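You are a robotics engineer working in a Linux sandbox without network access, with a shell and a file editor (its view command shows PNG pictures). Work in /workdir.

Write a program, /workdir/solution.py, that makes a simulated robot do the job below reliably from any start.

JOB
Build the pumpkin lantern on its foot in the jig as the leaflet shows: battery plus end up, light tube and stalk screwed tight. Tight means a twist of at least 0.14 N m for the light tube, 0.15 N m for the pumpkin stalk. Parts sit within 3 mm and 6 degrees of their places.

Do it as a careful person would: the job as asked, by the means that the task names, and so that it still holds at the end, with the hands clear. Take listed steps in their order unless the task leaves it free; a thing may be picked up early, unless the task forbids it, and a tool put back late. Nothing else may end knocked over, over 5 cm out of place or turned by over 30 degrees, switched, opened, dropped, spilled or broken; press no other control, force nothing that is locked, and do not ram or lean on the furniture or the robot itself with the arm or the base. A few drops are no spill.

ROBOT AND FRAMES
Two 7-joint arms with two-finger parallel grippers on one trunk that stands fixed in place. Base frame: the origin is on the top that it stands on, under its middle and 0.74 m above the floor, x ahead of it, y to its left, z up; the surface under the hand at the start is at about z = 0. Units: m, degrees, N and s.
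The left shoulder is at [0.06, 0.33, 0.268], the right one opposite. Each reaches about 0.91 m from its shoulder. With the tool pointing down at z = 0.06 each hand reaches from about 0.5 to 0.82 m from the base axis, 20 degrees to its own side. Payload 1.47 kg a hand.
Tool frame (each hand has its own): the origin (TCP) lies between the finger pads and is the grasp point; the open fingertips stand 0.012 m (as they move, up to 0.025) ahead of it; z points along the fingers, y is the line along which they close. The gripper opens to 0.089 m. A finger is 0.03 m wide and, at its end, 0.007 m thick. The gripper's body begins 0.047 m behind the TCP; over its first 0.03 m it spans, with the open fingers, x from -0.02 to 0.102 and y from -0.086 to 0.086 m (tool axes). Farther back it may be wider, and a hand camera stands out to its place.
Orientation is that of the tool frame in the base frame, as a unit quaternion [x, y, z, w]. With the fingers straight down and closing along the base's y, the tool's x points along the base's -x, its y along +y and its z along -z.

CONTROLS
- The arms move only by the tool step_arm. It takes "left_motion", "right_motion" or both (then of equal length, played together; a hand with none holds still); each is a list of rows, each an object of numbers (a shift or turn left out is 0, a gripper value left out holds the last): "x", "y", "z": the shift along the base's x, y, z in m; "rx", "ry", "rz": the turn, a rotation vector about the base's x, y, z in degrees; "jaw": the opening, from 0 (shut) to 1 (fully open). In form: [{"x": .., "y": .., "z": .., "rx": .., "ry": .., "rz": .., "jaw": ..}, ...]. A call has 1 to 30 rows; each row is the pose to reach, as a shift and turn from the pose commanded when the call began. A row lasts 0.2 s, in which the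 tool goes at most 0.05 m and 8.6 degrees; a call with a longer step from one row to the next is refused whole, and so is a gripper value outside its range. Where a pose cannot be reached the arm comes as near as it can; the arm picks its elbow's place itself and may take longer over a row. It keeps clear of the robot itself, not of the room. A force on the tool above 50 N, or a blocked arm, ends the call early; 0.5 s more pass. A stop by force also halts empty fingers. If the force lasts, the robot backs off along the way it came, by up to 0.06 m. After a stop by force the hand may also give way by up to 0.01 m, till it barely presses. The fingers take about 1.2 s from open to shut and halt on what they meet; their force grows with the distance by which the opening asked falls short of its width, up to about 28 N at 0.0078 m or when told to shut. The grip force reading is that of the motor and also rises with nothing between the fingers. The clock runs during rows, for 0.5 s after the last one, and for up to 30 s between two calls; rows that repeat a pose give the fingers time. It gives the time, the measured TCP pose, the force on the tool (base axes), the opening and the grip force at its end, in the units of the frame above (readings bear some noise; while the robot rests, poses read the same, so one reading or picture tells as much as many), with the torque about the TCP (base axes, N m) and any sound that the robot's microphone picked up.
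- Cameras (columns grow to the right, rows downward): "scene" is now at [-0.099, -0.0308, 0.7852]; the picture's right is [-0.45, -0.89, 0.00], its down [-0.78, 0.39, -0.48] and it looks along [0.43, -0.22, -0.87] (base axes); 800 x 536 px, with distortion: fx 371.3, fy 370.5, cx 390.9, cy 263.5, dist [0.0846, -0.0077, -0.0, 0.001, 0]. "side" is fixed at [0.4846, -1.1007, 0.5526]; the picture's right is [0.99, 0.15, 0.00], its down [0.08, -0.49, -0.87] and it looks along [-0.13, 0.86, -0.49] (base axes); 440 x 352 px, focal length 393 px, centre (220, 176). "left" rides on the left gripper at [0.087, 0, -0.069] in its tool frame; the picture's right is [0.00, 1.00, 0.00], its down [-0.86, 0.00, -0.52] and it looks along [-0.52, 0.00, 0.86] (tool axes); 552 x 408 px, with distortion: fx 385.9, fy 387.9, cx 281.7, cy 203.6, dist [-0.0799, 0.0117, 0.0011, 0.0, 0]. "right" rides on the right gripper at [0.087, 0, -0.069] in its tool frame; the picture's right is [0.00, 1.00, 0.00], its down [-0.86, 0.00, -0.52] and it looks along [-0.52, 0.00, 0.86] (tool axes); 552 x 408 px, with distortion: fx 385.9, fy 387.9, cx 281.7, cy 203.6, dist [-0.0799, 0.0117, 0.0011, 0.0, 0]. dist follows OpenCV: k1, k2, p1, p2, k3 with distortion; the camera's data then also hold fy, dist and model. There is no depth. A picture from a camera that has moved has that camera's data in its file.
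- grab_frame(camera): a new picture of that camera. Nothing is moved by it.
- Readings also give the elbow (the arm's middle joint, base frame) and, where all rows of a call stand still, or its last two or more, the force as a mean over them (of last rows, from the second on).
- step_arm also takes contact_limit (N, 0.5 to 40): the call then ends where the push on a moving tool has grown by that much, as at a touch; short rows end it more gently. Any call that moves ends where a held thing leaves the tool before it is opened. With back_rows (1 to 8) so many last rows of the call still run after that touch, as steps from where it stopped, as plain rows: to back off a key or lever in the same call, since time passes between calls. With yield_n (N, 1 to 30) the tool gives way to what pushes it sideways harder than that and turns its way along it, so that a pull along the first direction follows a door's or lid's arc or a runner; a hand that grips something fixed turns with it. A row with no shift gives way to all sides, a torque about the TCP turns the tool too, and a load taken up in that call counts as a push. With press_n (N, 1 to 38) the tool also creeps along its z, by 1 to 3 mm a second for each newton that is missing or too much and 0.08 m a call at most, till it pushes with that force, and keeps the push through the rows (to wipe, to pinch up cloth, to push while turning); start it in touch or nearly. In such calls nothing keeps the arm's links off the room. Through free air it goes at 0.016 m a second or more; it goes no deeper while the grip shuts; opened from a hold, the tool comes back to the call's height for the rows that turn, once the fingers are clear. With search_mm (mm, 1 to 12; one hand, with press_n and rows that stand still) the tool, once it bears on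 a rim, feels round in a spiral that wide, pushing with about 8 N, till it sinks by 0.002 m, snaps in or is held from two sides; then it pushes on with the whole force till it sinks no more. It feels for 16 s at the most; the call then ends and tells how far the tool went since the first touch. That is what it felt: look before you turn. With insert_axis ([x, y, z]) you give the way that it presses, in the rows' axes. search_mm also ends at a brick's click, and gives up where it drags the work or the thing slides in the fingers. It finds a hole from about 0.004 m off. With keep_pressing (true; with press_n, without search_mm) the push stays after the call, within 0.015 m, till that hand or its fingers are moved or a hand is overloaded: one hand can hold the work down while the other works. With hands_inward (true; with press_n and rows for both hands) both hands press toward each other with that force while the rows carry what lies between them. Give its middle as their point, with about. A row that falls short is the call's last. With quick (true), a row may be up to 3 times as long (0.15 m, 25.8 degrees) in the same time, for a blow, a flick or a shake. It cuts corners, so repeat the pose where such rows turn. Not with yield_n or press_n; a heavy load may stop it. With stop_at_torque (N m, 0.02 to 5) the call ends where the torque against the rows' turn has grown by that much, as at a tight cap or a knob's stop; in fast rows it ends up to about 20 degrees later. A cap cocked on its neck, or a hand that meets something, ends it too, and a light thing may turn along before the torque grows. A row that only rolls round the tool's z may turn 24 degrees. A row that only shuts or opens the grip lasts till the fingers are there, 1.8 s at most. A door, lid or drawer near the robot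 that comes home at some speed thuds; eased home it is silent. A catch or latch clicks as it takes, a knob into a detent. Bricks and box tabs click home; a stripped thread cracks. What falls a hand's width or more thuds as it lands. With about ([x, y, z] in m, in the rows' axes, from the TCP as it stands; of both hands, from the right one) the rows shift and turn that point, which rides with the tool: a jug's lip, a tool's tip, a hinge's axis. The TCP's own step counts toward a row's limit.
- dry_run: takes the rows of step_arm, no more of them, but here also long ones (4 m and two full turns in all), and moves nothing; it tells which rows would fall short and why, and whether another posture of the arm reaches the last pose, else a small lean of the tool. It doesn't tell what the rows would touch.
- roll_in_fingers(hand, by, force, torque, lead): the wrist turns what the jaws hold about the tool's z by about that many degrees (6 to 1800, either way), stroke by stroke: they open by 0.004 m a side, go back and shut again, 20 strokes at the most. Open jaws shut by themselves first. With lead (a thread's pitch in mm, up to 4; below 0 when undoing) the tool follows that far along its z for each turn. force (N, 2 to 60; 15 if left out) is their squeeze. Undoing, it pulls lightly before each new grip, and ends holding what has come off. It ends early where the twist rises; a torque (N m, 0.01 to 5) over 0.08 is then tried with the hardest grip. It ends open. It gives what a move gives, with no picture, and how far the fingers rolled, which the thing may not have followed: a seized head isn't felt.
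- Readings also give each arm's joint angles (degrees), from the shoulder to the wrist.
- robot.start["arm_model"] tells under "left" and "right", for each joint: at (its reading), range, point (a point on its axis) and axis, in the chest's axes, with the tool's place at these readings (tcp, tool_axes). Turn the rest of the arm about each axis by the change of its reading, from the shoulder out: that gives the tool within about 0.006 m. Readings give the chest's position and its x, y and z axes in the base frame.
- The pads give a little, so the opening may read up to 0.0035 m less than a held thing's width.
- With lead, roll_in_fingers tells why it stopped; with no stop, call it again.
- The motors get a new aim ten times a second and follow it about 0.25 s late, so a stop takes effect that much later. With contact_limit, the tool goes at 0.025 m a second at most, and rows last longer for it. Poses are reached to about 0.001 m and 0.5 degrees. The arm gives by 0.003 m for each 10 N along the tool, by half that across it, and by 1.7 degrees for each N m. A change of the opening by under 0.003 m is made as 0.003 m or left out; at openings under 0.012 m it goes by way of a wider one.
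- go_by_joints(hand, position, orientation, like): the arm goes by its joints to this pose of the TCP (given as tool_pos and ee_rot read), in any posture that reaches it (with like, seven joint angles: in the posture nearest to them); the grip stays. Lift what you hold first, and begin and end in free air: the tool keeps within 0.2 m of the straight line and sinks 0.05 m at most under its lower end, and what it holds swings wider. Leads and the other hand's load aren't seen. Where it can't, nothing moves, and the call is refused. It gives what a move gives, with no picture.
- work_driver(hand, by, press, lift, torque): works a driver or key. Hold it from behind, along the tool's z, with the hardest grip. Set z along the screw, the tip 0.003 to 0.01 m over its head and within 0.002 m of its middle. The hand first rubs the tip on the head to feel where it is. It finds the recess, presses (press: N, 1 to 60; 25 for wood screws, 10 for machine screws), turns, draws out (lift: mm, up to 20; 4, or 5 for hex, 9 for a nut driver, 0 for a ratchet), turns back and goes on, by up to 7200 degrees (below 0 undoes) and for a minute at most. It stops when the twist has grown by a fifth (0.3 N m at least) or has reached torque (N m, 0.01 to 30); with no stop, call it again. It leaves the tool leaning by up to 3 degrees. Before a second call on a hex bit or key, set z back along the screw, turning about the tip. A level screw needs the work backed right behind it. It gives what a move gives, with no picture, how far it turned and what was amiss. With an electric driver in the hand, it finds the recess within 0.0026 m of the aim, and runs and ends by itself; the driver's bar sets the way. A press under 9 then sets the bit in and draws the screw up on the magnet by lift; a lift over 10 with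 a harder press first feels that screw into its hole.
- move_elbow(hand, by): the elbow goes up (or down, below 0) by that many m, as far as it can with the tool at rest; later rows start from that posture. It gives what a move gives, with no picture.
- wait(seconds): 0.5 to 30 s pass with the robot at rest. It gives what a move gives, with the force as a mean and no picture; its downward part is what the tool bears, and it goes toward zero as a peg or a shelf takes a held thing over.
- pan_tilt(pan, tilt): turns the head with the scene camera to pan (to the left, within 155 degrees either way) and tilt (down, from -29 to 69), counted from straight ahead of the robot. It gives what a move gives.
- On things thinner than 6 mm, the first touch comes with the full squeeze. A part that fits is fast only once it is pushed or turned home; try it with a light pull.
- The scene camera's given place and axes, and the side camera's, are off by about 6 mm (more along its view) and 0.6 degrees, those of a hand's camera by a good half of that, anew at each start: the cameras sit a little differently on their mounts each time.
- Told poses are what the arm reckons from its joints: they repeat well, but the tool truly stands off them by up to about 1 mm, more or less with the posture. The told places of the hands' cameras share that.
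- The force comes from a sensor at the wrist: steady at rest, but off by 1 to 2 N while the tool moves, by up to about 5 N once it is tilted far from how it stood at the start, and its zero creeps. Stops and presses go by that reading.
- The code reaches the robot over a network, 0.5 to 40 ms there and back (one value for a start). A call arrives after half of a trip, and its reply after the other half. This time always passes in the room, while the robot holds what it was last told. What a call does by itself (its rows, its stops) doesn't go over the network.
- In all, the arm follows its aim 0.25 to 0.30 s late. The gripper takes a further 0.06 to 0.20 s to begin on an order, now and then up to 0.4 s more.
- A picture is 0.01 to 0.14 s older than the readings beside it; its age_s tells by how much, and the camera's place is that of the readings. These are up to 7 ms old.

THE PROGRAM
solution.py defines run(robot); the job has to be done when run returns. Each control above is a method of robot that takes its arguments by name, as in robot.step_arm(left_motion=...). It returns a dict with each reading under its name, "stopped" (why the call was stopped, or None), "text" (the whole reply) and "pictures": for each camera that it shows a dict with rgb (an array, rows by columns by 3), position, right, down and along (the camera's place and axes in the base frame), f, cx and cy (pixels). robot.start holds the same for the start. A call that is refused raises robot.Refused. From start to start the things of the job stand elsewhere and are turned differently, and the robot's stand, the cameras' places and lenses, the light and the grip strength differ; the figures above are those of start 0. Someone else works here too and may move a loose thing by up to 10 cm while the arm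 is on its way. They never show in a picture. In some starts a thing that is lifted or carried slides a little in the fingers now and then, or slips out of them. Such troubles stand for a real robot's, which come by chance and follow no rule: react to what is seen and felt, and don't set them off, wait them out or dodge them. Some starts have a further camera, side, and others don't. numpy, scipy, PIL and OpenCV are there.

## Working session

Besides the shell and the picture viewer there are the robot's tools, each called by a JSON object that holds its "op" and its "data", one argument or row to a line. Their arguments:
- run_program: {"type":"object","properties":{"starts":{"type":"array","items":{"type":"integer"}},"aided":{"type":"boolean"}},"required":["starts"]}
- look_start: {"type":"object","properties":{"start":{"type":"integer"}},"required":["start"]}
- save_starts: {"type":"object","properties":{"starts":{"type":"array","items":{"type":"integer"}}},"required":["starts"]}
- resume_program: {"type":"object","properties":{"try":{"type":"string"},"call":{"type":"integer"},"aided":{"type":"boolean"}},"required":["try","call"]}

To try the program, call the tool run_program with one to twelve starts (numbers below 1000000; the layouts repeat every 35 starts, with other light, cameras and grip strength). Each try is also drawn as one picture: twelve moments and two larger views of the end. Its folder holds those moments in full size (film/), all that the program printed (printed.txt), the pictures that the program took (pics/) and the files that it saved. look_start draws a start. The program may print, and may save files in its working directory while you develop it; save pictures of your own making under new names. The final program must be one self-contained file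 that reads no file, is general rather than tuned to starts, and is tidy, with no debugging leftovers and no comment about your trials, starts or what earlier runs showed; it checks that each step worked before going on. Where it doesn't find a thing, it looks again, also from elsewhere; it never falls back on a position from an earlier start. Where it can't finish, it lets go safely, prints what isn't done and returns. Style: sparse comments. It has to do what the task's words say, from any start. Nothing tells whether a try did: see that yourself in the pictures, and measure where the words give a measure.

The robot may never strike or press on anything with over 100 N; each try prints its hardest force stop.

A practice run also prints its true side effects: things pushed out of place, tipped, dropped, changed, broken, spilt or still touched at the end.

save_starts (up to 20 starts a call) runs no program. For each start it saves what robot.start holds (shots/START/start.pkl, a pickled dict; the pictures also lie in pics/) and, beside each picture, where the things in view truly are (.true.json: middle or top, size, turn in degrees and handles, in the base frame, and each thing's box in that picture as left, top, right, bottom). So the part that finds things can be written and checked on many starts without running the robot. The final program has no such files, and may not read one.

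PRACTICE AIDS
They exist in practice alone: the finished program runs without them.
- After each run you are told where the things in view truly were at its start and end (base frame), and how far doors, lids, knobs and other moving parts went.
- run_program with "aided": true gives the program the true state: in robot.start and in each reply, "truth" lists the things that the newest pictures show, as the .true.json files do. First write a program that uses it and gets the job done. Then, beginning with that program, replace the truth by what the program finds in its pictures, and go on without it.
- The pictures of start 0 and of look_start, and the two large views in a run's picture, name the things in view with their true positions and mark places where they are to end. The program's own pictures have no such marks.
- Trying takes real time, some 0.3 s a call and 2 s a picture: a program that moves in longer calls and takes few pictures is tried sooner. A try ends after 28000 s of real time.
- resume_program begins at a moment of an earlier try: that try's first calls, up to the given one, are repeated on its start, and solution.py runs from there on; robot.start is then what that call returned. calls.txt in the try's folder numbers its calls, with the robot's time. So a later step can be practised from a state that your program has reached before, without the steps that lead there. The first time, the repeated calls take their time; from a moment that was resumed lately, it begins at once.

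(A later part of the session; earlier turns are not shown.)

```bash
cd /workdir/dev; cat g_scene.py i_job.py
```

```text
from f_rig import *
#<<<


# ---------------------------------------------------------------- knowing the table

class Scene(Rig):
    """Finds the leaflet, the foot and the parts, and keeps track of them."""

    def __init__(self, robot):
        super().__init__(robot)
        self.leaflet, self.foot, self.in_vain = None, {}, []
        self.cells = np.stack(np.meshgrid(np.arange(-0.1, 0.85, 0.004), np.arange(-0.7, 0.7, 0.004), [0.018]), -1)[:, :, 0]
        self.votes = np.zeros(self.cells.shape[:2])

    def set_leaflet(self, pose):
        self.leaflet = flat(*pose)
        self.solids["leaflet"] = apply(self.leaflet, leaflet_points())
        # The wall behind it runs square to the foot, and nearly so to the leaflet.
        backs = [T[:3, 1] for T in self.foot.values()] or [turn(EZ, a) @ self.leaflet[:3, 1] for a in (-5, 5)]
        self.walls = [(EX, -0.3)] + [(-back, -back @ self.leaflet[:3, 3] - 0.085) for back in backs]

    def asides(self, hand, spot):
        """Each (joints, tool pose, opening) in which this arm leaves room for the other one's work at a spot, the best first."""
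        arm, here = self.arms[hand], self.joints(hand)
        q = np.radians([[a, b, 0, c, 0, 180 - b - c, np.degrees(here[6])]
                        for a in range(-120, 51, 10) for b, c in ((-50, 145), (-38, 135), (-22, 128))])
        q = np.vstack([q, here])
        tools, top = arm.tool(q), [*spot[:2], 0.45]
        work = np.vstack([np.linspace([*spot[:2], 0.05], top, 9), np.linspace(top, self.arms[OTHER[hand]].shoulder + 0.25 * EZ, 9)])
        body = np.hstack([arm.spheres(arm.links(q))[:, arm.link >= 2], tools[:, None, :3, 3] + np.outer([0, 0.05, 0.1], EZ)])
        room = cKDTree(work).query(body)[0]
        cost = np.exp(-room / 0.09).sum(1) + 15 * np.maximum(0.25 - room.min(1), 0) + 0.15 * np.abs(q - here).max(1)
        clear = (self.space(hand, other=self.folded(OTHER[hand])).slack(q) >= 0) & (abs(tools[:, 1, 3]) < 0.62)
        cost[-1] += -0.15 if clear[-1] and tools[-1, 2, 3] > 0.24 else 9
        clear[-1] = True
        return [(q[i], tools[i], self.width(hand)) for i in np.argsort(cost) if clear[i]]

    def folded(self, hand):
        q = np.radians([-30.0, -38, 0, 135, 0, 83, 0])
        return q, self.arms[hand].tool(q)[0], OPEN

    def make_room(self, hand, spot):
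        """Takes the other arm out of the way of this hand's work at a spot."""
        other = OTHER[hand]
        for q, tool, _ in self.asides(other, spot)[:5]:
            if np.abs(q - self.joints(other)).max() < 0.02 or self.travel(other, tool, q):
                return

    def view(self, hand, target, choices):
        """A picture from the best (distance, azimuth, slant, cost) that can be reached, or None."""
        goals = [self.view_pose(hand, target, *c[:3]) for c in choices]
        if self.go(hand, goals, [c[3] for c in choices]) is None:
            return None
        return self.picture(hand)

    def settle(self):
        """Finds the leaflet and the foot, and sets each hand's camera right on the foot."""
        pic = self.picture("scene")
        pose, contrast = find_leaflet(pic)
        for pan, tilt in ((0, 45), (35, 50), (-35, 50)):
            if contrast < 0.05:
                self.call("pan_tilt", pan=pan, tilt=tilt)
                pic = self.picture("scene")
                pose, contrast = find_leaflet(pic)
        if contrast < 0.04:
            raise Trouble("the leaflet was not found")
        self.set_leaflet(pose)
        spot = apply(self.leaflet, (0, -0.3, 0))
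        foot, score = find_foot(pic, spot, 0.16)
        spot = foot[:3, 3] if score > 0.15 else spot
        for hand in self.by_distance(spot):
            self.make_room(hand, spot)
            spot = self.calibrate(hand, spot)
        ahead = bearing(self.leaflet[:3, 1])
        pic = self.view(hand, apply(self.leaflet, (0, -0.03, 0.11)),
                        [(d, ahead + a, s, abs(a) / 30 + abs(s - 50) / 20) for d in (0.42, 0.48)
                         for a in (-30, -15, 0, 15, 30) for s in (35, 50, 60)])
        better, contrast = find_leaflet(pic, pose) if pic else (None, 0)
        self.set_leaflet(better if contrast > 0.04 else pose)

    def by_distance(self, spot):
        return sorted(HANDS, key=lambda h: np.linalg.norm(self.tool(h)[:2, 3] - spot[:2]))

    def foot_views(self, hand, spot, ways):
        """Pictures of the foot from about these (azimuth off the arm's line, slant)."""
        out = bearing(spot - self.arms[hand].shoulder)
        pics = [self.view(hand, spot, [(d, out + azimuth + a, slant + s, abs(a) / 20 - s / 10 + 10 * d)
                                       for d in (0.23, 0.27, 0.31, 0.35) for a in (-40, -20, 0, 20, 40) for s in (0, -12)])
                for azimuth, slant in ways]
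        return [pic for pic in pics if pic]

    def calibrate(self, hand, spot):
        out = bearing(spot - self.arms[hand].shoulder)
        for distance in (0.24, 0.32, 0.42):
            pic = self.view(hand, spot, [(distance, out + a, s, abs(a) / 90) for a in range(-90, 91, 30) for s in (10, 25)])
            foot, score = find_foot(pic, spot, distance / 2) if pic else (None, 0)
            if score > 0.15:
                break
        else:
            raise Trouble("the foot was not found")
        pics = [pic] + self.foot_views(hand, foot[:3, 3], ((0, 45), (-90, 30), (180, 20), (90, 30)))
        foot, mount, share = fit_foot(pics, foot, True)
        log("cal", hand, len(pics), round(share, 2), mount[:3, 3] * 1000, np.degrees(rotvec(mount[:3, :3])), foot[:3, 3] * 1000, bearing(foot[:3, 0]))  # DBG
        if share < 0.4:
            raise Trouble("the foot could not be measured")
        foot = foot @ flat(0, 0, 60 * np.round(wrap(bearing(self.leaflet[:3, 0]) - bearing(foot[:3, 0])) / 60))
        self.foot[hand], self.mount[hand], self.lens = foot, mount, pic
        self.solids["foot"] = apply(foot, np.vstack([
            lathe([(20, r) for r in range(5, 66, 6)], 60).reshape(-1, 3), lathe([(10, 63), (32, 11)], 60).reshape(-1, 3)]))
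        self.observe([pic])
        return foot[:3, 3]

    def remeasure_foot(self):
        """The foot has some play in the jig."""
        for hand in self.by_distance(self.foot["left"][:3, 3]):
            self.make_room(hand, self.foot[hand][:3, 3])
            pics = self.foot_views(hand, self.foot[hand][:3, 3], ((-90, 25), (90, 25)))
            for pic in pics:
                self.screen(pic)
            foot, _, share = fit_foot(pics, self.foot[hand]) if pics else (None, None, 0)
            if pics: log("foot", hand, len(pics), round(share, 2), (inv(self.foot[hand]) @ foot)[:3, 3] * 1000, bearing((inv(self.foot[hand]) @ foot)[:3, 0]))  # DBG
            if share > 0.6:
                self.foot[hand] = foot

    def screen(self, pic, but=None):
        """Enters the leaflet, the assembled parts and those in the hands in a picture's depth, once."""
        if pic.cache.setdefault("screened", False):
            return
        pic.cache["screened"] = True
        block(pic, self.solids["leaflet"])
        poses = [(t, t.pose) for t in self.things if t.placed] + [(t, self.tool(h) @ t.pose) for h, t in self.held.items() if t]
        for thing, T in poses:
            if thing is not but:
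                alike = but is not None and but.kind is thing.kind
                block(pic, pic.pose[None, :3, 3] if alike else apply(T, thing.kind.centre[None]), thing.kind.shape.mask(pic, T))

    def on_table(self, points):
        x, y, _ = apply(inv(self.leaflet), points).T
        return (abs(x) < 0.72) & (y > -0.76) & (y < 0.16)

    def credit(self, thing):
        """How well a loose part fits its pictures, less what speaks against it: lying off the top, or a grip in vain."""
        height = apply(thing.pose, thing.kind.hull)[:, 2].min()
        misses = sum(kind is thing.kind and gap(T, thing.pose)[0] < 0.008 and angle(T[:3, 2], thing.pose[:3, 2]) < 20
                     for kind, T in self.in_vain)
        return thing.quality - 4 * max(height - 0.005, 0) - 0.08 * misses

    def observe(self, pics):
        """Brings the list of loose parts up to date with these pictures."""
        for pic in pics:
            self.screen(pic)
        taken = [np.zeros_like(pic.hidden) for pic in pics]

        def claim(thing):
            for pic, mask in zip(pics, taken):
                mask |= grown(thing.kind.shape.mask(pic, thing.pose), 7)

        for thing in [t for t in self.things if not t.placed]:
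            if agreement(thing.kind, pics, [thing.pose])[0][0] > 0.45:
                better = refit(thing.kind, pics, thing.pose)
                if self.credit(better) < 0.86:
                    other = locate(thing.kind, pics, pics[0].project(thing.centre()), self.rng, self.credit)
                    better = max(better, other, key=self.credit)
                if better.quality > thing.kind.least and np.linalg.norm(better.centre() - thing.centre()) < 0.025:
                    if len(pics) > 1 or better.quality * better.shown > 0.9 * thing.quality * thing.shown:
                        thing.pose, thing.quality, thing.shown = better.pose, better.quality, better.shown
                elif agreement(thing.kind, pics, [thing.pose])[1][0] < 0.5 or len(pics) > 1 and thing.quality < 0.6:
                    close = np.linalg.norm(pics[0].pose[:3, 3] - thing.centre()) < 0.37
                    if close or thing.quality < 0.6:
                        self.things.remove(thing)
                        continue
                    thing.quality -= 0.2
            claim(thing)
        for kind in KINDS:
            if sum(t.kind is kind and t.placed for t in self.things) < kind.count:
                for k, pic in enumerate(pics):
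                    self.discover(kind, pics[k:] + pics[:k], taken[k], claim)
        self.things.sort(key=lambda t: -t.placed - t.quality * t.shown)
        self.things = [t for i, t in enumerate(self.things) if t.placed or not any(
            u.kind is t.kind and np.linalg.norm(u.centre() - t.centre()) < 0.02 for u in self.things[:i])]
        for pic, mask in zip(pics, taken):
            self.map_wood(pic, mask)

    def discover(self, kind, pics, taken, claim):
        pic = pics[0]
        name, depth = kind.mark
        patches = (colour(pic, name) > 0) & (pic.hidden == 0)
        for _ in range(10):
            free = closed(patches & (taken == 0), 3)
            _, labels, stats, _ = cv2.connectedComponentsWithStats(free)
            inner = cv2.distanceTransform(free, cv2.DIST_L2, 3)
            pixel = np.array(cv2.minMaxLoc(cv2.GaussianBlur(inner, (0, 0), 2))[3])
            spot = pic.on_plane([pixel], 0.015)
            scale = pic.focal[0] / np.linalg.norm(spot - pic.pose[:3, 3])
            if inner.max() < 2:
                return
            patch = labels == labels[pixel[1], pixel[0]]
            area = stats[labels[pixel[1], pixel[0]], cv2.CC_STAT_AREA] / (kind.radius * scale) ** 2
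            if self.on_table(spot)[0] and inner.max() > depth * scale and 0.08 < area < 7 * kind.count:
                thing = locate(kind, pics, pixel, self.rng, self.credit)
                mask = kind.shape.mask(pic, thing.pose)
                halo = grown(mask, 17) > grown(mask, 7)
                spill = colour(pic, name)[halo & ((pic.hidden | taken) == 0)].sum() / max(halo.sum(), 1)
                if thing.quality > kind.least and thing.shown > (0.4 if kind is LOBE else 0.6) and (kind is LOBE or spill < 0.12):
                    self.things.append(thing)
                    claim(thing)
                    if taken[pixel[1], pixel[0]]:
                        continue
            y, x = np.ogrid[:pic.size[1], :pic.size[0]]
            patches &= ~(patch & ((np.hypot(x - pixel[0], y - pixel[1]) < 0.7 * kind.radius * scale) | (area > 7 * kind.count)))

    def map_wood(self, pic, taken):
        """Racks and holders: the places that look wooden from all sides."""
        px = pic.project(self.cells)
        clear = pic.inside(px, 2) & (sample(pic.hidden | taken, px) == 0)
        wood = cv2.morphologyEx(colour(pic, "wood"), cv2.MORPH_OPEN, np.ones((3, 3), np.uint8))
        wood = sample(closed(wood, 11), px) > 0
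        self.votes += clear * np.where(wood, 1, -2)
        tops = self.cells[self.votes > 0]
        self.solids["wood"] = np.vstack([tops, tops * [1, 1, 0.5]])

    def survey(self, found, rounds=2):
        """Looks over the table, each time where least was seen, until found() is true."""
        cells = apply(self.leaflet, [(x, y, 0.01) for x in np.arange(-0.6, 0.61, 0.04) for y in np.arange(-0.66, 0.05, 0.04)
                                     if abs(x) > 0.22 or y < -0.1])
        cells = cells[(cells[:, 0] > -0.1) & (np.linalg.norm(cells, axis=1) > 0.06)]
        targets = cells[spread(cells, 0.11)]
        for k in range(rounds):
            need = np.exp(-(np.linalg.norm(cells - self.foot["left"][:3, 3], axis=1) / 0.6) ** 4)
            for hand in sorted(HANDS, key=lambda h: abs(self.tool(h)[1, 3])):
                if found():
                    return True
                self.make_room(hand, 0.35 * EX)
                shoulder = self.arms[hand].shoulder
                goals = np.array([self.view_pose(hand, t, 0.42 - 0.04 * k, bearing(t - shoulder) + a, s)
                                  for t in targets if t[1] * shoulder[1] > -0.04 for a in range(0, 360, 60)
                                  for s in ((5, 22), (25, 40))[k % 2]])
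                local = [apply(inv(T @ self.camera[hand]), cells) for T in goals]
                shown = np.array([self.lens.inside(self.lens.lens(p) + [0, 25], 55) * np.minimum(1, 0.5 / abs(p[:, 2])) ** 2
                                  for p in local]) * np.where(cells[:, 1] * shoulder[1] > -0.02, 1, 0.25)
                for _ in range(6):
                    gain = shown @ need
                    best = [i for i in np.argsort(-gain)[:90] if gain[i] > 14]
                    chosen = self.go(hand, goals[best], -6 * np.log(gain[best])) if best and not found() else None
                    if chosen is None:
                        break
                    pic = self.picture(hand)
                    self.observe([pic])
                    px = pic.project(cells)
                    need *= 1 - pic.inside(px, 30) * np.where(sample(pic.hidden, px) > 0, 0.3, 0.95)
        return found()
from h_hands import *
#<<<


# ---------------------------------------------------------------- the lantern

ORDER = (BATTERY, TUBE, LOBE, CROWN, LEAF, STALK)
# The height of each part's origin over the foot's underside where it meets a rim, and where it sits.
MEETS = {BATTERY: 0.032, TUBE: 0.032, LOBE: 0.074, CROWN: 0.152, LEAF: 0.152, STALK: 0.152}
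SITS = {BATTERY: 0.004, TUBE: 0.0185, LOBE: 0.06, CROWN: 0.107, LEAF: 0.1313, STALK: 0.1393}
# Pitch and length of each thread in mm, and the twist to tighten it with in N m.
THREADS = {TUBE: (2.0, 6.0, 0.21), STALK: (1.25, 7.1, 0.22)}
# The last twist. The tube's is the firmer, so that the stalk does not turn it on.
FIRM = {TUBE: 0.26, STALK: 0.22}
# The stalk takes the leaf along by about so many degrees.
LEAF_DRAG = 4.5


class Job(Hands):
    """Puts the parts on the foot in the leaflet's order."""

    ready, unsure = False, None

    def placed(self, kind):
        return [t for t in self.things if t.kind is kind and t.placed]

    def due(self):
        return [kind for kind in ORDER if len(self.placed(kind)) < kind.count]

    def places(self, hand):
        """The poses in which the part in this hand may sit."""
        thing = self.held[hand]
        foot = self.foot[hand] @ flat(0, 0, 0, SITS[thing.kind])
        if thing.kind is not LOBE:
            return [foot @ flat(0, 0, a) for a in ([LEAF_DRAG] if thing.kind is LEAF else range(0, 360, 30))]
        slots = [foot @ flat(0, 0, a) @ frame(SLOT_RADIUS * EX, turn(EX, 180 * (thing.pose[2, 2] > 0))) for a in range(0, 360, 60)]
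        return [T for T in slots if all(gap(T, t.pose)[0] > 0.015 for t in self.placed(LOBE))]

    def hover(self, hand):
        """Carries the part to free air over a place for it, and gives that place."""
        thing = self.held[hand]
        self.make_room(hand, self.foot[hand][:3, 3])
        near = self.space(hand, self.width(hand) + 0.006, None, ("foot", "wood"), margin=-0.001, floor=0.01)
        places = self.places(hand)
        for _, i, q in self.ranked(hand, np.array(places) @ inv(thing.pose), near)[:30]:
            out = self.way_out(hand, places[i] @ inv(thing.pose), q, near, self.space(hand), [EZ])
            if out and self.travel(hand, *out):
                return places[i]
        raise Trouble(f"the {thing.kind.name} cannot be brought to its place")

    def bring(self, hand):
        """Lowers the part to just over its place, and gives that place."""
        thing = self.held[hand]
        kind, place, assumed = thing.kind, self.hover(hand), thing.pose
        self.examine(hand)
        if not serves(thing):
            raise Trouble(f"the {kind.name} has slid in the {hand} hand")
        if gap(assumed, thing.pose)[0] > 0.006:
            place = self.hover(hand)
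        held = self.tool(hand) @ thing.pose
        if kind not in (LOBE, LEAF):
            place = place @ flat(0, 0, bearing(place[:3, :3].T @ held[:3, 0]))
        goal = place @ inv(thing.pose)
        self.line(hand, shifted(goal, (held[2, 3] - place[2, 3]) * EZ))
        if self.line(hand, shifted(goal, (MEETS[kind] - SITS[kind] + 0.006) * EZ), 0.005, contact_limit=5)["stopped"]:
            self.say(hand, "early", place)  # DBG
            raise Trouble(f"the {kind.name} met something above its place")
        return place

    def insert(self, hand, place):
        """Lowers the part till it sits or meets its thread, and feels for the way where it bears on a rim."""
        kind = self.held[hand].kind
        goal = shifted(place @ inv(self.held[hand].pose), THREADS.get(kind, (0, 0))[1] / 1000 * EZ)
        rim = MEETS[kind] - SITS[kind]
        for k in range(9 if kind is LOBE else 4):
            if k > 1 and kind is LOBE and self.tool(hand)[2, 3] - goal[2, 3] > rim / 2:
                aside = 0.001 * np.sqrt(k - 1) * heading(137.5 * k)
                self.line(hand, shifted(goal, aside + (rim + 0.002) * EZ), 0.003)
            elif k % 2 and kind is not LOBE:
                self.call("step_arm", **{hand + "_motion": [{"z": 0}] * 5}, press_n=8, search_mm=3 + k, insert_axis=[0, 0, -1])
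                self.say(hand, "felt", place)  # DBG
            deep = frame([*self.tool(hand)[:2, 3], goal[2, 3] - 0.008], goal[:3, :3])
            reply = self.line(hand, deep, 0.004, contact_limit=10 if kind is LOBE and k < 2 else 7)
            self.say(hand, "down", place)  # DBG
            short = self.tool(hand)[2, 3] - goal[2, 3]
            if not reply["stopped"] and self.force(hand)[2] < 3:
                raise Trouble(f"the {kind.name} met nothing at its place")
            if short < 0.003 or kind is TUBE and k == 1 and short < rim:
                return
        raise Trouble(f"the {kind.name} does not go into its place")

    def say(self, hand, what, place=None):  # DBG
        base = self.foot[hand] if place is None else place  # DBG
        p = (inv(base) @ self.tool(hand) @ (self.held[hand].pose if self.held[hand] else np.eye(4)))[:3, 3]  # DBG
        extra = [l[:110] for l in self.state["text"].split("\n") if not l.startswith(("left", "right", "chest", "head", "t:", "stopped", "truth"))]  # DBG
        log(what, hand, p * 1000, "F", self.force(hand), "M", np.array(self.state[hand + "_moment"]), self.width(hand), bool(self.state["stopped"]), extra)  # DBG

    def roll(self, hand, kind, degrees, firmness=1.0):
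        """Turns a threaded part by up to so many degrees, below 0 to undo it; gives why it stopped before."""
        pitch, _, torque = THREADS[kind]
        sense, left = int(np.sign(degrees)), abs(degrees)
        while left > 30:
            reply = self.call("roll_in_fingers", hand=hand, by=sense * min(1800, left), force=20,
                              torque=firmness * torque, lead=sense * pitch)
            self.say(hand, "roll")  # DBG
            if reply["stopped"]:
                return reply["stopped"]
            left -= max(abs(reply["fingers rolled"]), 180)
        return ""

    def tighten(self, hand, thing):
        """Gives a part its last degrees slowly, since a fast stop springs back; gives the highest twist."""
        def spin(degrees, rows):
            self.call("step_arm", **{hand + "_motion": [{"rz": degrees * min(k / max(rows - 2, 1), 1)} for k in range(1, rows + 1)]})
            return self.state[hand + "_moment"][2]

        self.jaw(hand, thing.grasp.width + 0.014)
        wrist = np.degrees(self.joints(hand)[6]) * self.arms[hand].spin[6] @ self.arms[hand].rest[:3, 2]
        zero, most = spin(np.clip(wrist - 100, 0, 70), 11), 0.0
        self.jaw(hand, 0)
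        for _ in range(80):
            most = max(most, spin(-0.6, 3) - zero)
            log("tighten", self.state[hand + "_moment"][2] - zero, round(np.degrees(self.joints(hand)[6])))  # DBG
            if most > FIRM[thing.kind]:
                break
        self.jaw(hand, thing.grasp.width + 0.012)
        return most

    def feel_top(self, hand, top):
        """By how much the shut fingertips find the top of the lantern higher than this point."""
        R = self.tool(hand)[:3, :3]
        goal = frame(top + finger_reach(0) * EZ, axes(-EZ, R[:, 0]))
        self.line(hand, shifted(self.tool(hand), (goal[2, 3] + 0.016 - self.tool(hand)[2, 3]) * EZ), 0.015)
        self.jaw(hand, 0)
        self.line(hand, shifted(goal, -0.005 * EZ), 0.004, contact_limit=3)
        return self.tool(hand)[2, 3] - goal[2, 3]

    def screw(self, hand, place):
        """Screws the part tight and feels that it is down; else takes it off again."""
        thing = self.held[hand]
        kind, here = thing.kind, self.tool(hand)
        pitch, length, _ = THREADS[kind]
        degrees = 360 * int(length / pitch + 3)
        start = here @ thing.pose
        coaxial = frame([*start[:2, 3], start[2, 3] + thing.grasp.pose[2, 3]], axes(-EZ, here[:3, 0]))
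        self.held[hand] = None
        if gap(here, coaxial)[0] > 0.002 or gap(here, coaxial)[1] > 2:
            log("recentre", gap(here, coaxial))  # DBG
            self.jaw(hand, thing.grasp.width + 0.008)
            self.line(hand, coaxial, 0.002)
        thing.pose, thing.placed = place, True
        self.things.append(thing)
        self.unsure = f"the {kind.name} is caught on its thread"
        tight = "rose to the torque" in self.roll(hand, kind, degrees)
        tight = tight and self.tighten(hand, thing) > THREADS[kind][2] - 0.04
        grip = self.tool(hand)
        proud = self.feel_top(hand, apply(place, kind.shape.vertices[:, 2].max() * EZ))
        log("proud", proud * 1000, tight)  # DBG
        self.line(hand, shifted(self.tool(hand), 0.01 * EZ))
        if tight and abs(proud) < 0.0025:
            self.unsure = None
            return
        if proud > -0.004:
            self.jaw(hand, thing.grasp.width + 0.012)
            self.line(hand, grip, 0.005, contact_limit=6)
            if "come off" not in self.roll(hand, kind, -degrees - 720, 2.0):
                raise Trouble(self.unsure)
            thing.pose, thing.placed, self.held[hand] = inv(coaxial) @ start, False, thing
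        self.things.remove(thing)
        self.unsure = None
        raise Trouble(f"the {kind.name} did not screw down")

    def review(self, hand):
        """Looks at the lantern, and strikes off the parts that do not show in their places."""
        parts = [t for t in self.things if t.placed]
        top = apply(self.foot[hand], 0.6 * max(SITS[t.kind] for t in parts) * EZ)
        tree = {t: cKDTree(np.vstack([apply(u.pose, u.kind.points) for u in parts if u is not t] + [self.solids["foot"]])) for t in parts}
        out, doubtful = bearing(top - self.arms[hand].shoulder), [t for t in parts if t.kind not in THREADS]
        for azimuth in (0, 120, 240):
            pic = self.view(hand, top, [(d, out + azimuth + a, s, abs(a) / 60 + abs(s - 20) / 20 + 5 * d)
                                        for d in (0.26, 0.32) for a in range(-180, 180, 30) for s in (12, 20, 30)])
            if pic is None:
                break
            shares = {t: self.showing(pic, t, tree[t]) for t in doubtful}
            log("yaws", [(t["name"][-5:], t["yaw"]) for t in self.truth or [] if t["name"][-4:] in ("leaf", "foot", "tube")], round(bearing(self.foot[hand][:3, 0]), 1))  # DBG
            log("review", [(t.kind.name, round(float(s), 2)) for t, s in shares.items()])  # DBG
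            doubtful = [t for t in doubtful if shares[t] < 0.6]
            if not doubtful:
                return
        if pic:
            self.things = [t for t in self.things if t not in doubtful]
            raise Trouble("not in its place: " + ", ".join(t.kind.name for t in doubtful))

    @staticmethod
    def showing(pic, thing, others):
        """The share of a part's visible surface that has its colour; 1 if it is covered."""
        kind = thing.kind
        points, normals = apply(thing.pose, kind.points), kind.normals @ thing.pose[:3, :3].T
        toward, px = unit(pic.pose[:3, 3] - points), pic.project(points)
        sight = points + np.arange(0.002, 0.12, 0.003)[:, None, None] * toward
        clear = (((normals * toward).sum(1) > 0.25) & (others.query(sight, distance_upper_bound=0.005)[0].min(0) > 0.0035)
                 & pic.inside(px) & (sample(pic.hidden, px) == 0))
        right = np.concatenate([sample(soft(pic, name), px)[which & clear] for name, which in kind.colours(kind.points)])
        return right.mean() if len(right) > 8 else 1.0

    def add(self, kind):
        hand = self.fetch(kind)
        place = self.bring(hand)
        self.insert(hand, place)
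        if kind in THREADS:
            self.screw(hand, place)
        else:
            thing = self.let_go(hand, 0.006)
            thing.pose, thing.placed = place, True
        self.withdraw(hand, self.placed(kind), back=False)
        if kind is TUBE:
            self.remeasure_foot()
        elif kind not in self.due():
            self.review(hand)

    def recover(self):
        """Brings both hands back into free air."""
        for hand in sorted(HANDS, key=lambda h: self.held[h] is not None):
            if not self.held[hand] and self.width(hand) > 0.002 and self.state[hand + "_gripper_force"] > 5:
                self.jaw(hand, self.width(hand) + 0.012)
            if self.held[hand]:
                self.held[hand].misses += 1
            self.withdraw(hand, back=not self.held[hand])

    def prepare(self):
        self.settle()
        self.survey(lambda: all(sum(t.quality > k.least + 0.15 for t in self.loose(k)) >= k.count for k in KINDS), 1)
        self.floor, self.ready = 0.075, True

    def build(self):
        failures = 0
        while self.due() and not self.unsure and failures < 9:
            left = sum(not t.placed for t in self.things)  # DBG
            log("=== add", self.due()[0].name, left)  # DBG
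            self.snapshot(None, None, True)  # DBG
            if self.attempt(self.add, self.due()[0]) if self.ready else self.attempt(self.prepare):
                failures = 0
            else:
                failures += 1
                self.attempt(self.recover)
        for hand in HANDS:
            if self.held[hand]:
                self.attempt(self.put_down, hand)
            self.attempt(self.make_room, OTHER[hand], self.foot.get(hand, frame(0.35 * EX))[:3, 3])
        undone = [self.unsure] * bool(self.unsure) + [f"the {kind.name} is not on" for kind in self.due()]
        print("Not done: " + "; ".join(undone) if undone else "The lantern is built.")


def run(robot):
    Job(robot).build()
```

```bash
cd /workdir/dev; sed -n 1,300p h_hands.py
```

```text
from g_scene import *
#<<<


# ---------------------------------------------------------------- grasps

class Grasp:
    """A tool pose in a part's frame. With a final grasp the part can be assembled."""

    def __init__(self, tips, z, x, width, cost=0.0, final=False):
        R = axes(np.asarray(z, float), np.asarray(x, float))
        self.pose = frame(np.asarray(tips) / 1000 - finger_reach(width / 1000) * R[:, 2], R)
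        self.width, self.cost, self.final = width / 1000, cost, final


def round_grasps(width, ways):
    """Grasps all round a part's z axis: (tilt off the axis, x and z of the fingertips' middle, cost, final)."""
    out = []
    for tilt, x, z, cost, final in ways:
        for yaw in range(0, 360, 20):
            R = turn(EZ, yaw)
            lean = R @ turn(EY, -tilt)
            out.append(Grasp(R @ [x, 0, z], -lean[:, 2], lean[:, 0], width, cost, final))
    return out


def leaning(tilts, reach, z, final):
    """Ways of gripping with the lower corner of the fingers at this height, so far past the axis."""
    return [(t, np.sign(t) * (15 * np.cos(np.radians(t)) - reach), z + 15 * np.sin(np.radians(abs(t))), 1.0, final)
            for t in tilts]


def lying(tilts, reach, z):
    """Ways of gripping a part on its side, with no corner of the fingers farther than this past the axis."""
    return [(t, np.sign(t) * (reach - 15 * abs(np.cos(np.radians(t)))), z, 6.0, False) for t in tilts]


def end_grasps(length, reach):
    """Grasps of a round part by its two ends, with a corner of the fingers."""
    return [Grasp(reach * heading(a) + (15 - reach) * heading(a + corner) + length / 2 * EZ, heading(a), heading(a + side), length, 7.0)
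            for a in range(0, 360, 20) for corner in (90, -90) for side in (90, -90)]


def lobe_grasps():
    out = []
    for end in (1, -1):
        out.append(Grasp([6, 0, 44.6 * end], -end * EZ, -EX, 12, final=True))
        for face, tilt in ((1, 0), (1, 20), (1, 40), (1, -12), (-1, 0), (-1, 20)):
            z = turn(EY, end * face * tilt) @ (face * EX)
            inward = np.cross(z, EY) * -end * face
            corner = np.array([face * (9 if face > 0 else 2.5), 0, (45 + max(-tilt, 0) / 8) * end])
            if tilt > 0:
                corner += [0, 0, -end * 1.0]
            for camera in (1, -1):
                out.append(Grasp(corner - 15 * inward, z, camera * inward, 12, 0.3 - 0.3 * camera + abs(tilt) / 100))
        for side in (1, -1):
            for tilt in (0, 25, -25):
                z = turn(EX, tilt) @ (side * EY)
                out.append(Grasp(24 * EX + 7 * z, z, end * EZ, 19.5, 1.5 + abs(tilt) / 6))
        out.append(Grasp([33, 0, 0], EX, end * EZ, 60, 4.0))
    return out


GRASPS = {
    BATTERY: (round_grasps(14, [(0, 0, 34, 0, True), (90, 5, 10, 0, False), (-90, -5, 10, 0.5, False), (180, 0, 16, 0, False)]
                           + leaning((20, 40, 55, -20, -35), 6, 30, True) + lying((55, 72, 108, 125, -60, -120), 5.7, 20))
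              + end_grasps(50.5, 4.2)),
    TUBE: round_grasps(32, [(0, 0, 72, 0, True), (90, 9, 42, 0, False), (-90, -9, 42, 0.3, False), (90, 9, 25, 1, False),
                            (-90, -9, 25, 1, False), (120, 4, 38, 1, False), (-120, -4, 38, 1, False), (60, 4, 30, 1, False),
                            (-60, -4, 30, 1, False), (90, 9, 80, 3, False), (-90, -9, 80, 3, False)]
                       + leaning((35, 55, -35), 8, 65, False) + lying((90, -90), 4.5, 45) + lying((45, 135), 14, 55)),
    LOBE: lobe_grasps(),
    CROWN: (round_grasps(26, [(0, 0, 15.7, 0, True)] + leaning((20, 40, -20, -35), 5, 15.7, True))
            + [Grasp(40.4 * heading(a) + 7.5 * EZ, EZ, heading(a + side), 7.5) for a in range(0, 360, 20) for side in (90, -90)]),
    LEAF: (round_grasps(22, [(0, 0, 3, 0, True)] + leaning((20, 40, -20, -35), 4, 2.8, True))
           + [Grasp([x, 0, 5.2 - abs(t) / 4], turn(EY, t) @ EZ, side * EX, 32, abs(t) / 10)
              for t, x in ((0, 32), (20, 35), (35, 36), (-20, 18), (-35, 17)) for side in (1, -1)]),
    STALK: (round_grasps(23, [(0, 0, 13, 0, True)] + leaning((20, 45, -20, -40), 11, 10, False)
                         + [(135, 0, 11, 6, False), (-135, 0, 11, 6, False)] + lying((65, 90, 115, -65, -90, -115), 9, 18))
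            + end_grasps(32, 7))}


UPWARD = [EZ] + [EZ + 0.5 * heading(a) for a in range(0, 360, 60)]


def backed(T, distance):
    return shifted(T, -distance * T[:3, 2])


def partners(thing):
    """The final grasps that a second hand can take of this held part, the roomiest first."""
    first = inv(thing.pose)
    points = np.vstack([apply(backed(first, d), hand_points(thing.grasp.width + 0.012, 0.008)) for d in (0, 0.02)])
    found = []
    for other in GRASPS[thing.kind]:
        if other.final and not other.cost:
            boxes = hand_boxes(other.width + 0.014)
            room = min(box_distance(apply(inv(backed(other.pose, d)), points), boxes).min() for d in (0, 0.03))
            aside = abs(other.pose[:3, 1] @ first[:3, 1])
            if room > 0.004:
                found.append((min(room, 0.008) + 0.01 * aside, other))
    return [other for _, other in sorted(found, key=lambda f: -f[0])[:2]]


def restings(thing):
    """The poses in which a held part can be set down, the best first; leaning ones come last."""
    kind, found = thing.kind, []
    spins = [flat(0, 0, a) for a in range(0, 360, 360 if kind.symmetry == 360 else 5)] + [frame(R=turn(EX, 180))] * (kind is LOBE)
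    for rest in kind.rests:
        upright = rest[2, 2] > 0.99
        rest = min((rest @ S for S in spins), key=lambda T: (T @ inv(thing.pose))[2, 2])
        along = (rest @ inv(thing.pose))[:3, 2]
        lean = max(angle(along, -EZ) - 60, 0)
        rest = frame(R=turn(np.cross(along, -EZ), lean)) @ rest
        found.append((max(angle(along, -EZ), 45) - 16 * upright, shifted(rest, -apply(rest, kind.shape.vertices)[:, 2].min() * EZ)))
    return [rest for _, rest in sorted(found, key=lambda f: f[0])]


def serves(thing):
    """Whether the part is held so that it can be assembled."""
    slid = thing.pose @ thing.grasp.pose
    return thing.grasp.final and np.linalg.norm(slid[:3, 3]) < 0.009 and angle(slid[:3, 2], EZ) < 12 and thing.misses < 3


# ---------------------------------------------------------------- handling

class Hands(Scene):
    """Picks parts up, hands them over and puts them down."""

    tried = ()

    def way_out(self, hand, T, q, near, wide, ways):
        """A straight way from T to free air: its end and the joints there, or None."""
        steps = np.arange(0, 0.241, 0.01)
        for way in ways:
            tools = np.array([shifted(T, d * unit(way)) for d in steps])
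            free = np.flatnonzero((wide.hand_slack(tools) >= 0.002) & (steps > 0.015))
            if not len(free):
                continue
            tools = tools[:free[0] + 1]
            room = near.hand_slack(tools)
            if room.min() < min(room[0], 0) - 0.002:
                continue
            joints, good = self.arms[hand].solve(tools, np.tile(q, (len(tools), 1)))
            if good.all() and np.abs(np.diff(joints, axis=0)).max() < 0.15 and wide.slack(joints[-1])[0] >= -0.005:
                return tools[-1], joints[-1]
        return None

    def withdraw(self, hand, skip=(), back=True):
        """Takes the hand straight out into free air, along its own axis or upward."""
        T, q = self.tool(hand), self.joints(hand)
        wide = self.space(hand)
        if wide.slack(q)[0] >= 0:
            return
        near = self.space(hand, load=None, skip=skip, margin=0.002, floor=0.001)
        ways = [-T[:3, 2], EZ - T[:3, 2], EZ][::1 if back else -1]
        first = shifted(T, 0.035 * ways[0])
        out = self.way_out(hand, T, q, near, wide, ways)
        later = out or self.way_out(hand, first, q, near, wide, UPWARD)
        for goal in [out[0]] if out else [first, later[0] if later else shifted(first, 0.03 * EZ)]:
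            reply = self.line(hand, goal, 0.015)
            if reply["stopped"]:
                raise Trouble(f"the {hand} hand stopped on its way out: {reply['stopped']}")

    def plan_pick(self, thing, hands):
        """The cheapest (hand, grasp, opening, pose in free air, joints there) from which the work can go on."""
        kind, options = thing.kind, []
        grasps = [g for g in GRASPS[kind] if (thing.pose @ g.pose)[2, 2] < -0.45]
        idle = {hand: self.asides(OTHER[hand], thing.centre())[0] for hand in hands}
        for hand in hands:
            for spare, extra in ((0.014, 0), (0.007, 2)):
                for width in {g.width for g in grasps}:
                    group = [g for g in grasps if g.width == width]
                    tools = np.array([thing.pose @ g.pose for g in group])
                    costs = np.array([extra + g.cost + 1.5 * (not g.final) + (angle(T[:3, 2], -EZ) / 35) ** 2
                                      + 3 * sum(h == hand and gap(T, U)[0] < 0.02 and gap(T, U)[1] < 30 for h, U in self.tried)
                                      for g, T in zip(group, tools)])
                    near = self.space(hand, width + spare, None, (thing,), idle[hand], margin=0.003, floor=0.0005)
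                    costs += 60 * np.maximum(0.01 - near.near_hand(tools, near.points, np.zeros(len(near.points))), 0)
                    options += [(cost, hand, group[i], width + spare, q, near) for cost, i, q in self.ranked(hand, tools, near, costs)]
                if sum(o[1] == hand for o in options) > 30:
                    break
        options.sort(key=lambda o: o[0] + 3 * np.linalg.norm(thing.centre() - self.arms[o[1]].shoulder))
        wide = {(hand, opening): self.space(hand, opening, None, other=idle[hand]) for hand, opening in {(o[1], o[3]) for o in options}}
        for _, hand, grasp, opening, q, near in options[:40]:
            T = thing.pose @ grasp.pose
            if near.hand_slack([backed(T, d) for d in (0.012, 0.024, 0.035)]).min() >= -0.001:
                out = self.way_out(hand, backed(T, 0.035), q, near, wide[hand, opening], [-T[:3, 2]] + UPWARD)
                if out:
                    return (hand, grasp, opening, *out)
        return None

    def close_in(self, hand, goal, limit=8):
        """The last stretch to a grasp, ending at a touch."""
        reply = self.line(hand, goal, 0.005, contact_limit=limit)
        if reply["stopped"] and gap(self.tool(hand), goal)[0] > 0.0025:
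            raise Trouble(f"the {hand} hand met something: {reply['stopped']}")

    def grip(self, hand, width):
        got = self.jaw(hand, 0)
        log("grip", hand, got, self.state[hand + "_gripper_force"])  # DBG
        if not width - 0.0055 < got < width + 0.003:
            self.jaw(hand, max(got, width) + 0.01)
            raise Trouble(f"the {hand} hand closed to {got * 1000:.0f} mm, not {width * 1000:.0f} mm")

    def inspect(self, hand, thing, azimuth):
        """A close picture of a part, from about this azimuth."""
        self.make_room(hand, thing.centre())
        choices = [(d, azimuth + a, s, abs(abs(a) - 60) / 60 + abs(s - 28) / 20 + 8 * d)
                   for d in (0.23, 0.29, 0.36) for a in range(-180, 180, 30) for s in (15, 28, 45)]
        solids = cKDTree(np.vstack([self.solids["mast"], self.solids["leaflet"]]
                                   + [apply(t.pose, t.kind.points) for t in self.things if t.placed]))
        eyes = np.array([(self.view_pose(hand, thing.centre(), *c[:3]) @ self.camera[hand])[:3, 3] for c in choices])
        sight = solids.query(np.linspace(thing.centre(), eyes, 30)[3:], distance_upper_bound=0.05)[0].min(0)
        pic = self.view(hand, thing.centre(), [(*c[:3], c[3] + 150 * max(0.035 - s, 0)) for c, s in zip(choices, sight)])
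        if pic is None:
            raise Trouble(f"the {hand} hand cannot look at the {thing.kind.name}")
        self.observe([pic])
        return pic

    def hold(self, hand, thing, pose, grasp, goal):
        """Notes that this hand, sent to the goal, has gripped the part at this pose; the pads centre it."""
        to_tool = inv(self.tool(hand))
        thing.pose, thing.grasp = shifted(to_tool @ pose, -(to_tool @ goal)[1, 3] * EY), grasp
        thing.misses, self.tried, self.held[hand] = 0, [], thing

    def pick(self, thing, plan):
        """Looks at a loose part, picks it up and gives the hand."""
        kind = thing.kind
        nearest = sorted(HANDS, key=lambda h: np.linalg.norm(thing.centre() - self.arms[h].shoulder))
        hand = plan[0] if plan else nearest[thing.misses // 2 % 2]
        thing.misses += 1
        pics = [self.inspect(hand, thing, bearing(-plan[3][:3, 0]) if plan else 100 * thing.misses)]
        for _ in range(3):
            if thing not in self.things:
                raise Trouble(f"the {kind.name} is not where it was")
            plan = self.plan_pick(thing, [hand])
            if plan is None and len(pics) == 1:
                pics.append(self.inspect(hand, thing, bearing(pics[0].pose[:3, 2])))
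                self.observe(pics[::-1])
                continue
            if plan is None or self.cover(thing) and thing.misses < 3:
                break
            _, grasp, opening, above, q = plan
            planned = thing.pose @ grasp.pose
            self.tried = [*self.tried, (hand, planned)]
            self.make_room(hand, thing.centre())
            self.jaw(hand, opening)
            if not self.travel(hand, above, q):
                continue
            if self.line(hand, backed(planned, 0.035))["stopped"]:
                raise Trouble(f"the {hand} hand met something over the {kind.name}")
            pics = [self.picture(hand), pics[0]]
            self.observe(pics)
            LOG.append(("pick", self.state["t"], kind, [bare(p) for p in pics], thing.pose, None, None, None))  # DBG
            if thing in self.things:
                goal = self.nearest_grasp(thing, grasp, planned)
                distance, degrees = gap(goal, planned)
                near = self.space(hand, opening, None, (thing,), margin=0.001, floor=0)
                log("pick", kind.name, hand, f"q{thing.quality:.2f} d{distance * 1000:.1f} a{degrees:.1f} tilt{angle(goal[:3, 2], -EZ):.0f} w{grasp.width}", grasp.final, thing.centre(), near.hand_slack([goal, backed(goal, 0.015)]) * 1000, self.versus(thing))  # DBG
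                if distance < 0.012 and degrees < 15 and near.hand_slack([goal, backed(goal, 0.015)]).min() >= 0:
                    self.line(hand, backed(goal, 0.025))
                    self.in_vain.append((kind, thing.pose))
                    self.close_in(hand, goal)
                    self.grip(hand, grasp.width)
                    self.in_vain.clear()
                    self.things.remove(thing)
                    self.hold(hand, thing, thing.pose, grasp, goal)
                    self.withdraw(hand, back=False)
                    return hand
            self.withdraw(hand)
        if plan is None and thing.misses > 1 and not self.plan_pick(thing, HANDS):
            self.nudge(thing)
        raise Trouble(f"no way was found to grip the {kind.name}")

    def nearest_grasp(self, thing, grasp, planned):
        """The grasp on the part as it is seen now, with the part's frame turned so that it is nearest to the plan."""
        wanted = planned @ inv(grasp.pose)
        if thing.kind is LOBE:
            turns = [np.eye(4), frame(R=turn(EX, 180))]
        elif thing.kind is LEAF:
            turns = [np.eye(4)]
        else:
            turns = [flat(0, 0, bearing(thing.pose[:3, :3].T @ wanted[:3, 0]))]
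        same = min((thing.pose @ T for T in turns), key=lambda T: gap(T, wanted)[1])
        if thing.kind is not STALK:
            thing.pose = same
        return same @ grasp.pose

    def measure(self, pics, holder):
        """The part that the holder has, as the pictures show it. It may have slid and swung between the pads."""
        thing, tool = self.held[holder], self.tool(holder)
        kind, pads = thing.kind, backed(tool, 0.008 - finger_reach(thing.grasp.width))
        for pic in pics:
            self.screen(pic, thing)
        sigma = np.array([0.004, 0.0012, 0.004, 0.02, 0.12, 0.15 if kind in (LEAF, STALK) else 0.03])
        sigma += 0 if pics[0].hand == holder else np.repeat([0.001, 0.01], 3)
        seen = fit(kind, pics, tool @ thing.pose, pads, sigma)
        if seen.quality < 0.75:
            guess = tool @ thing.pose
```

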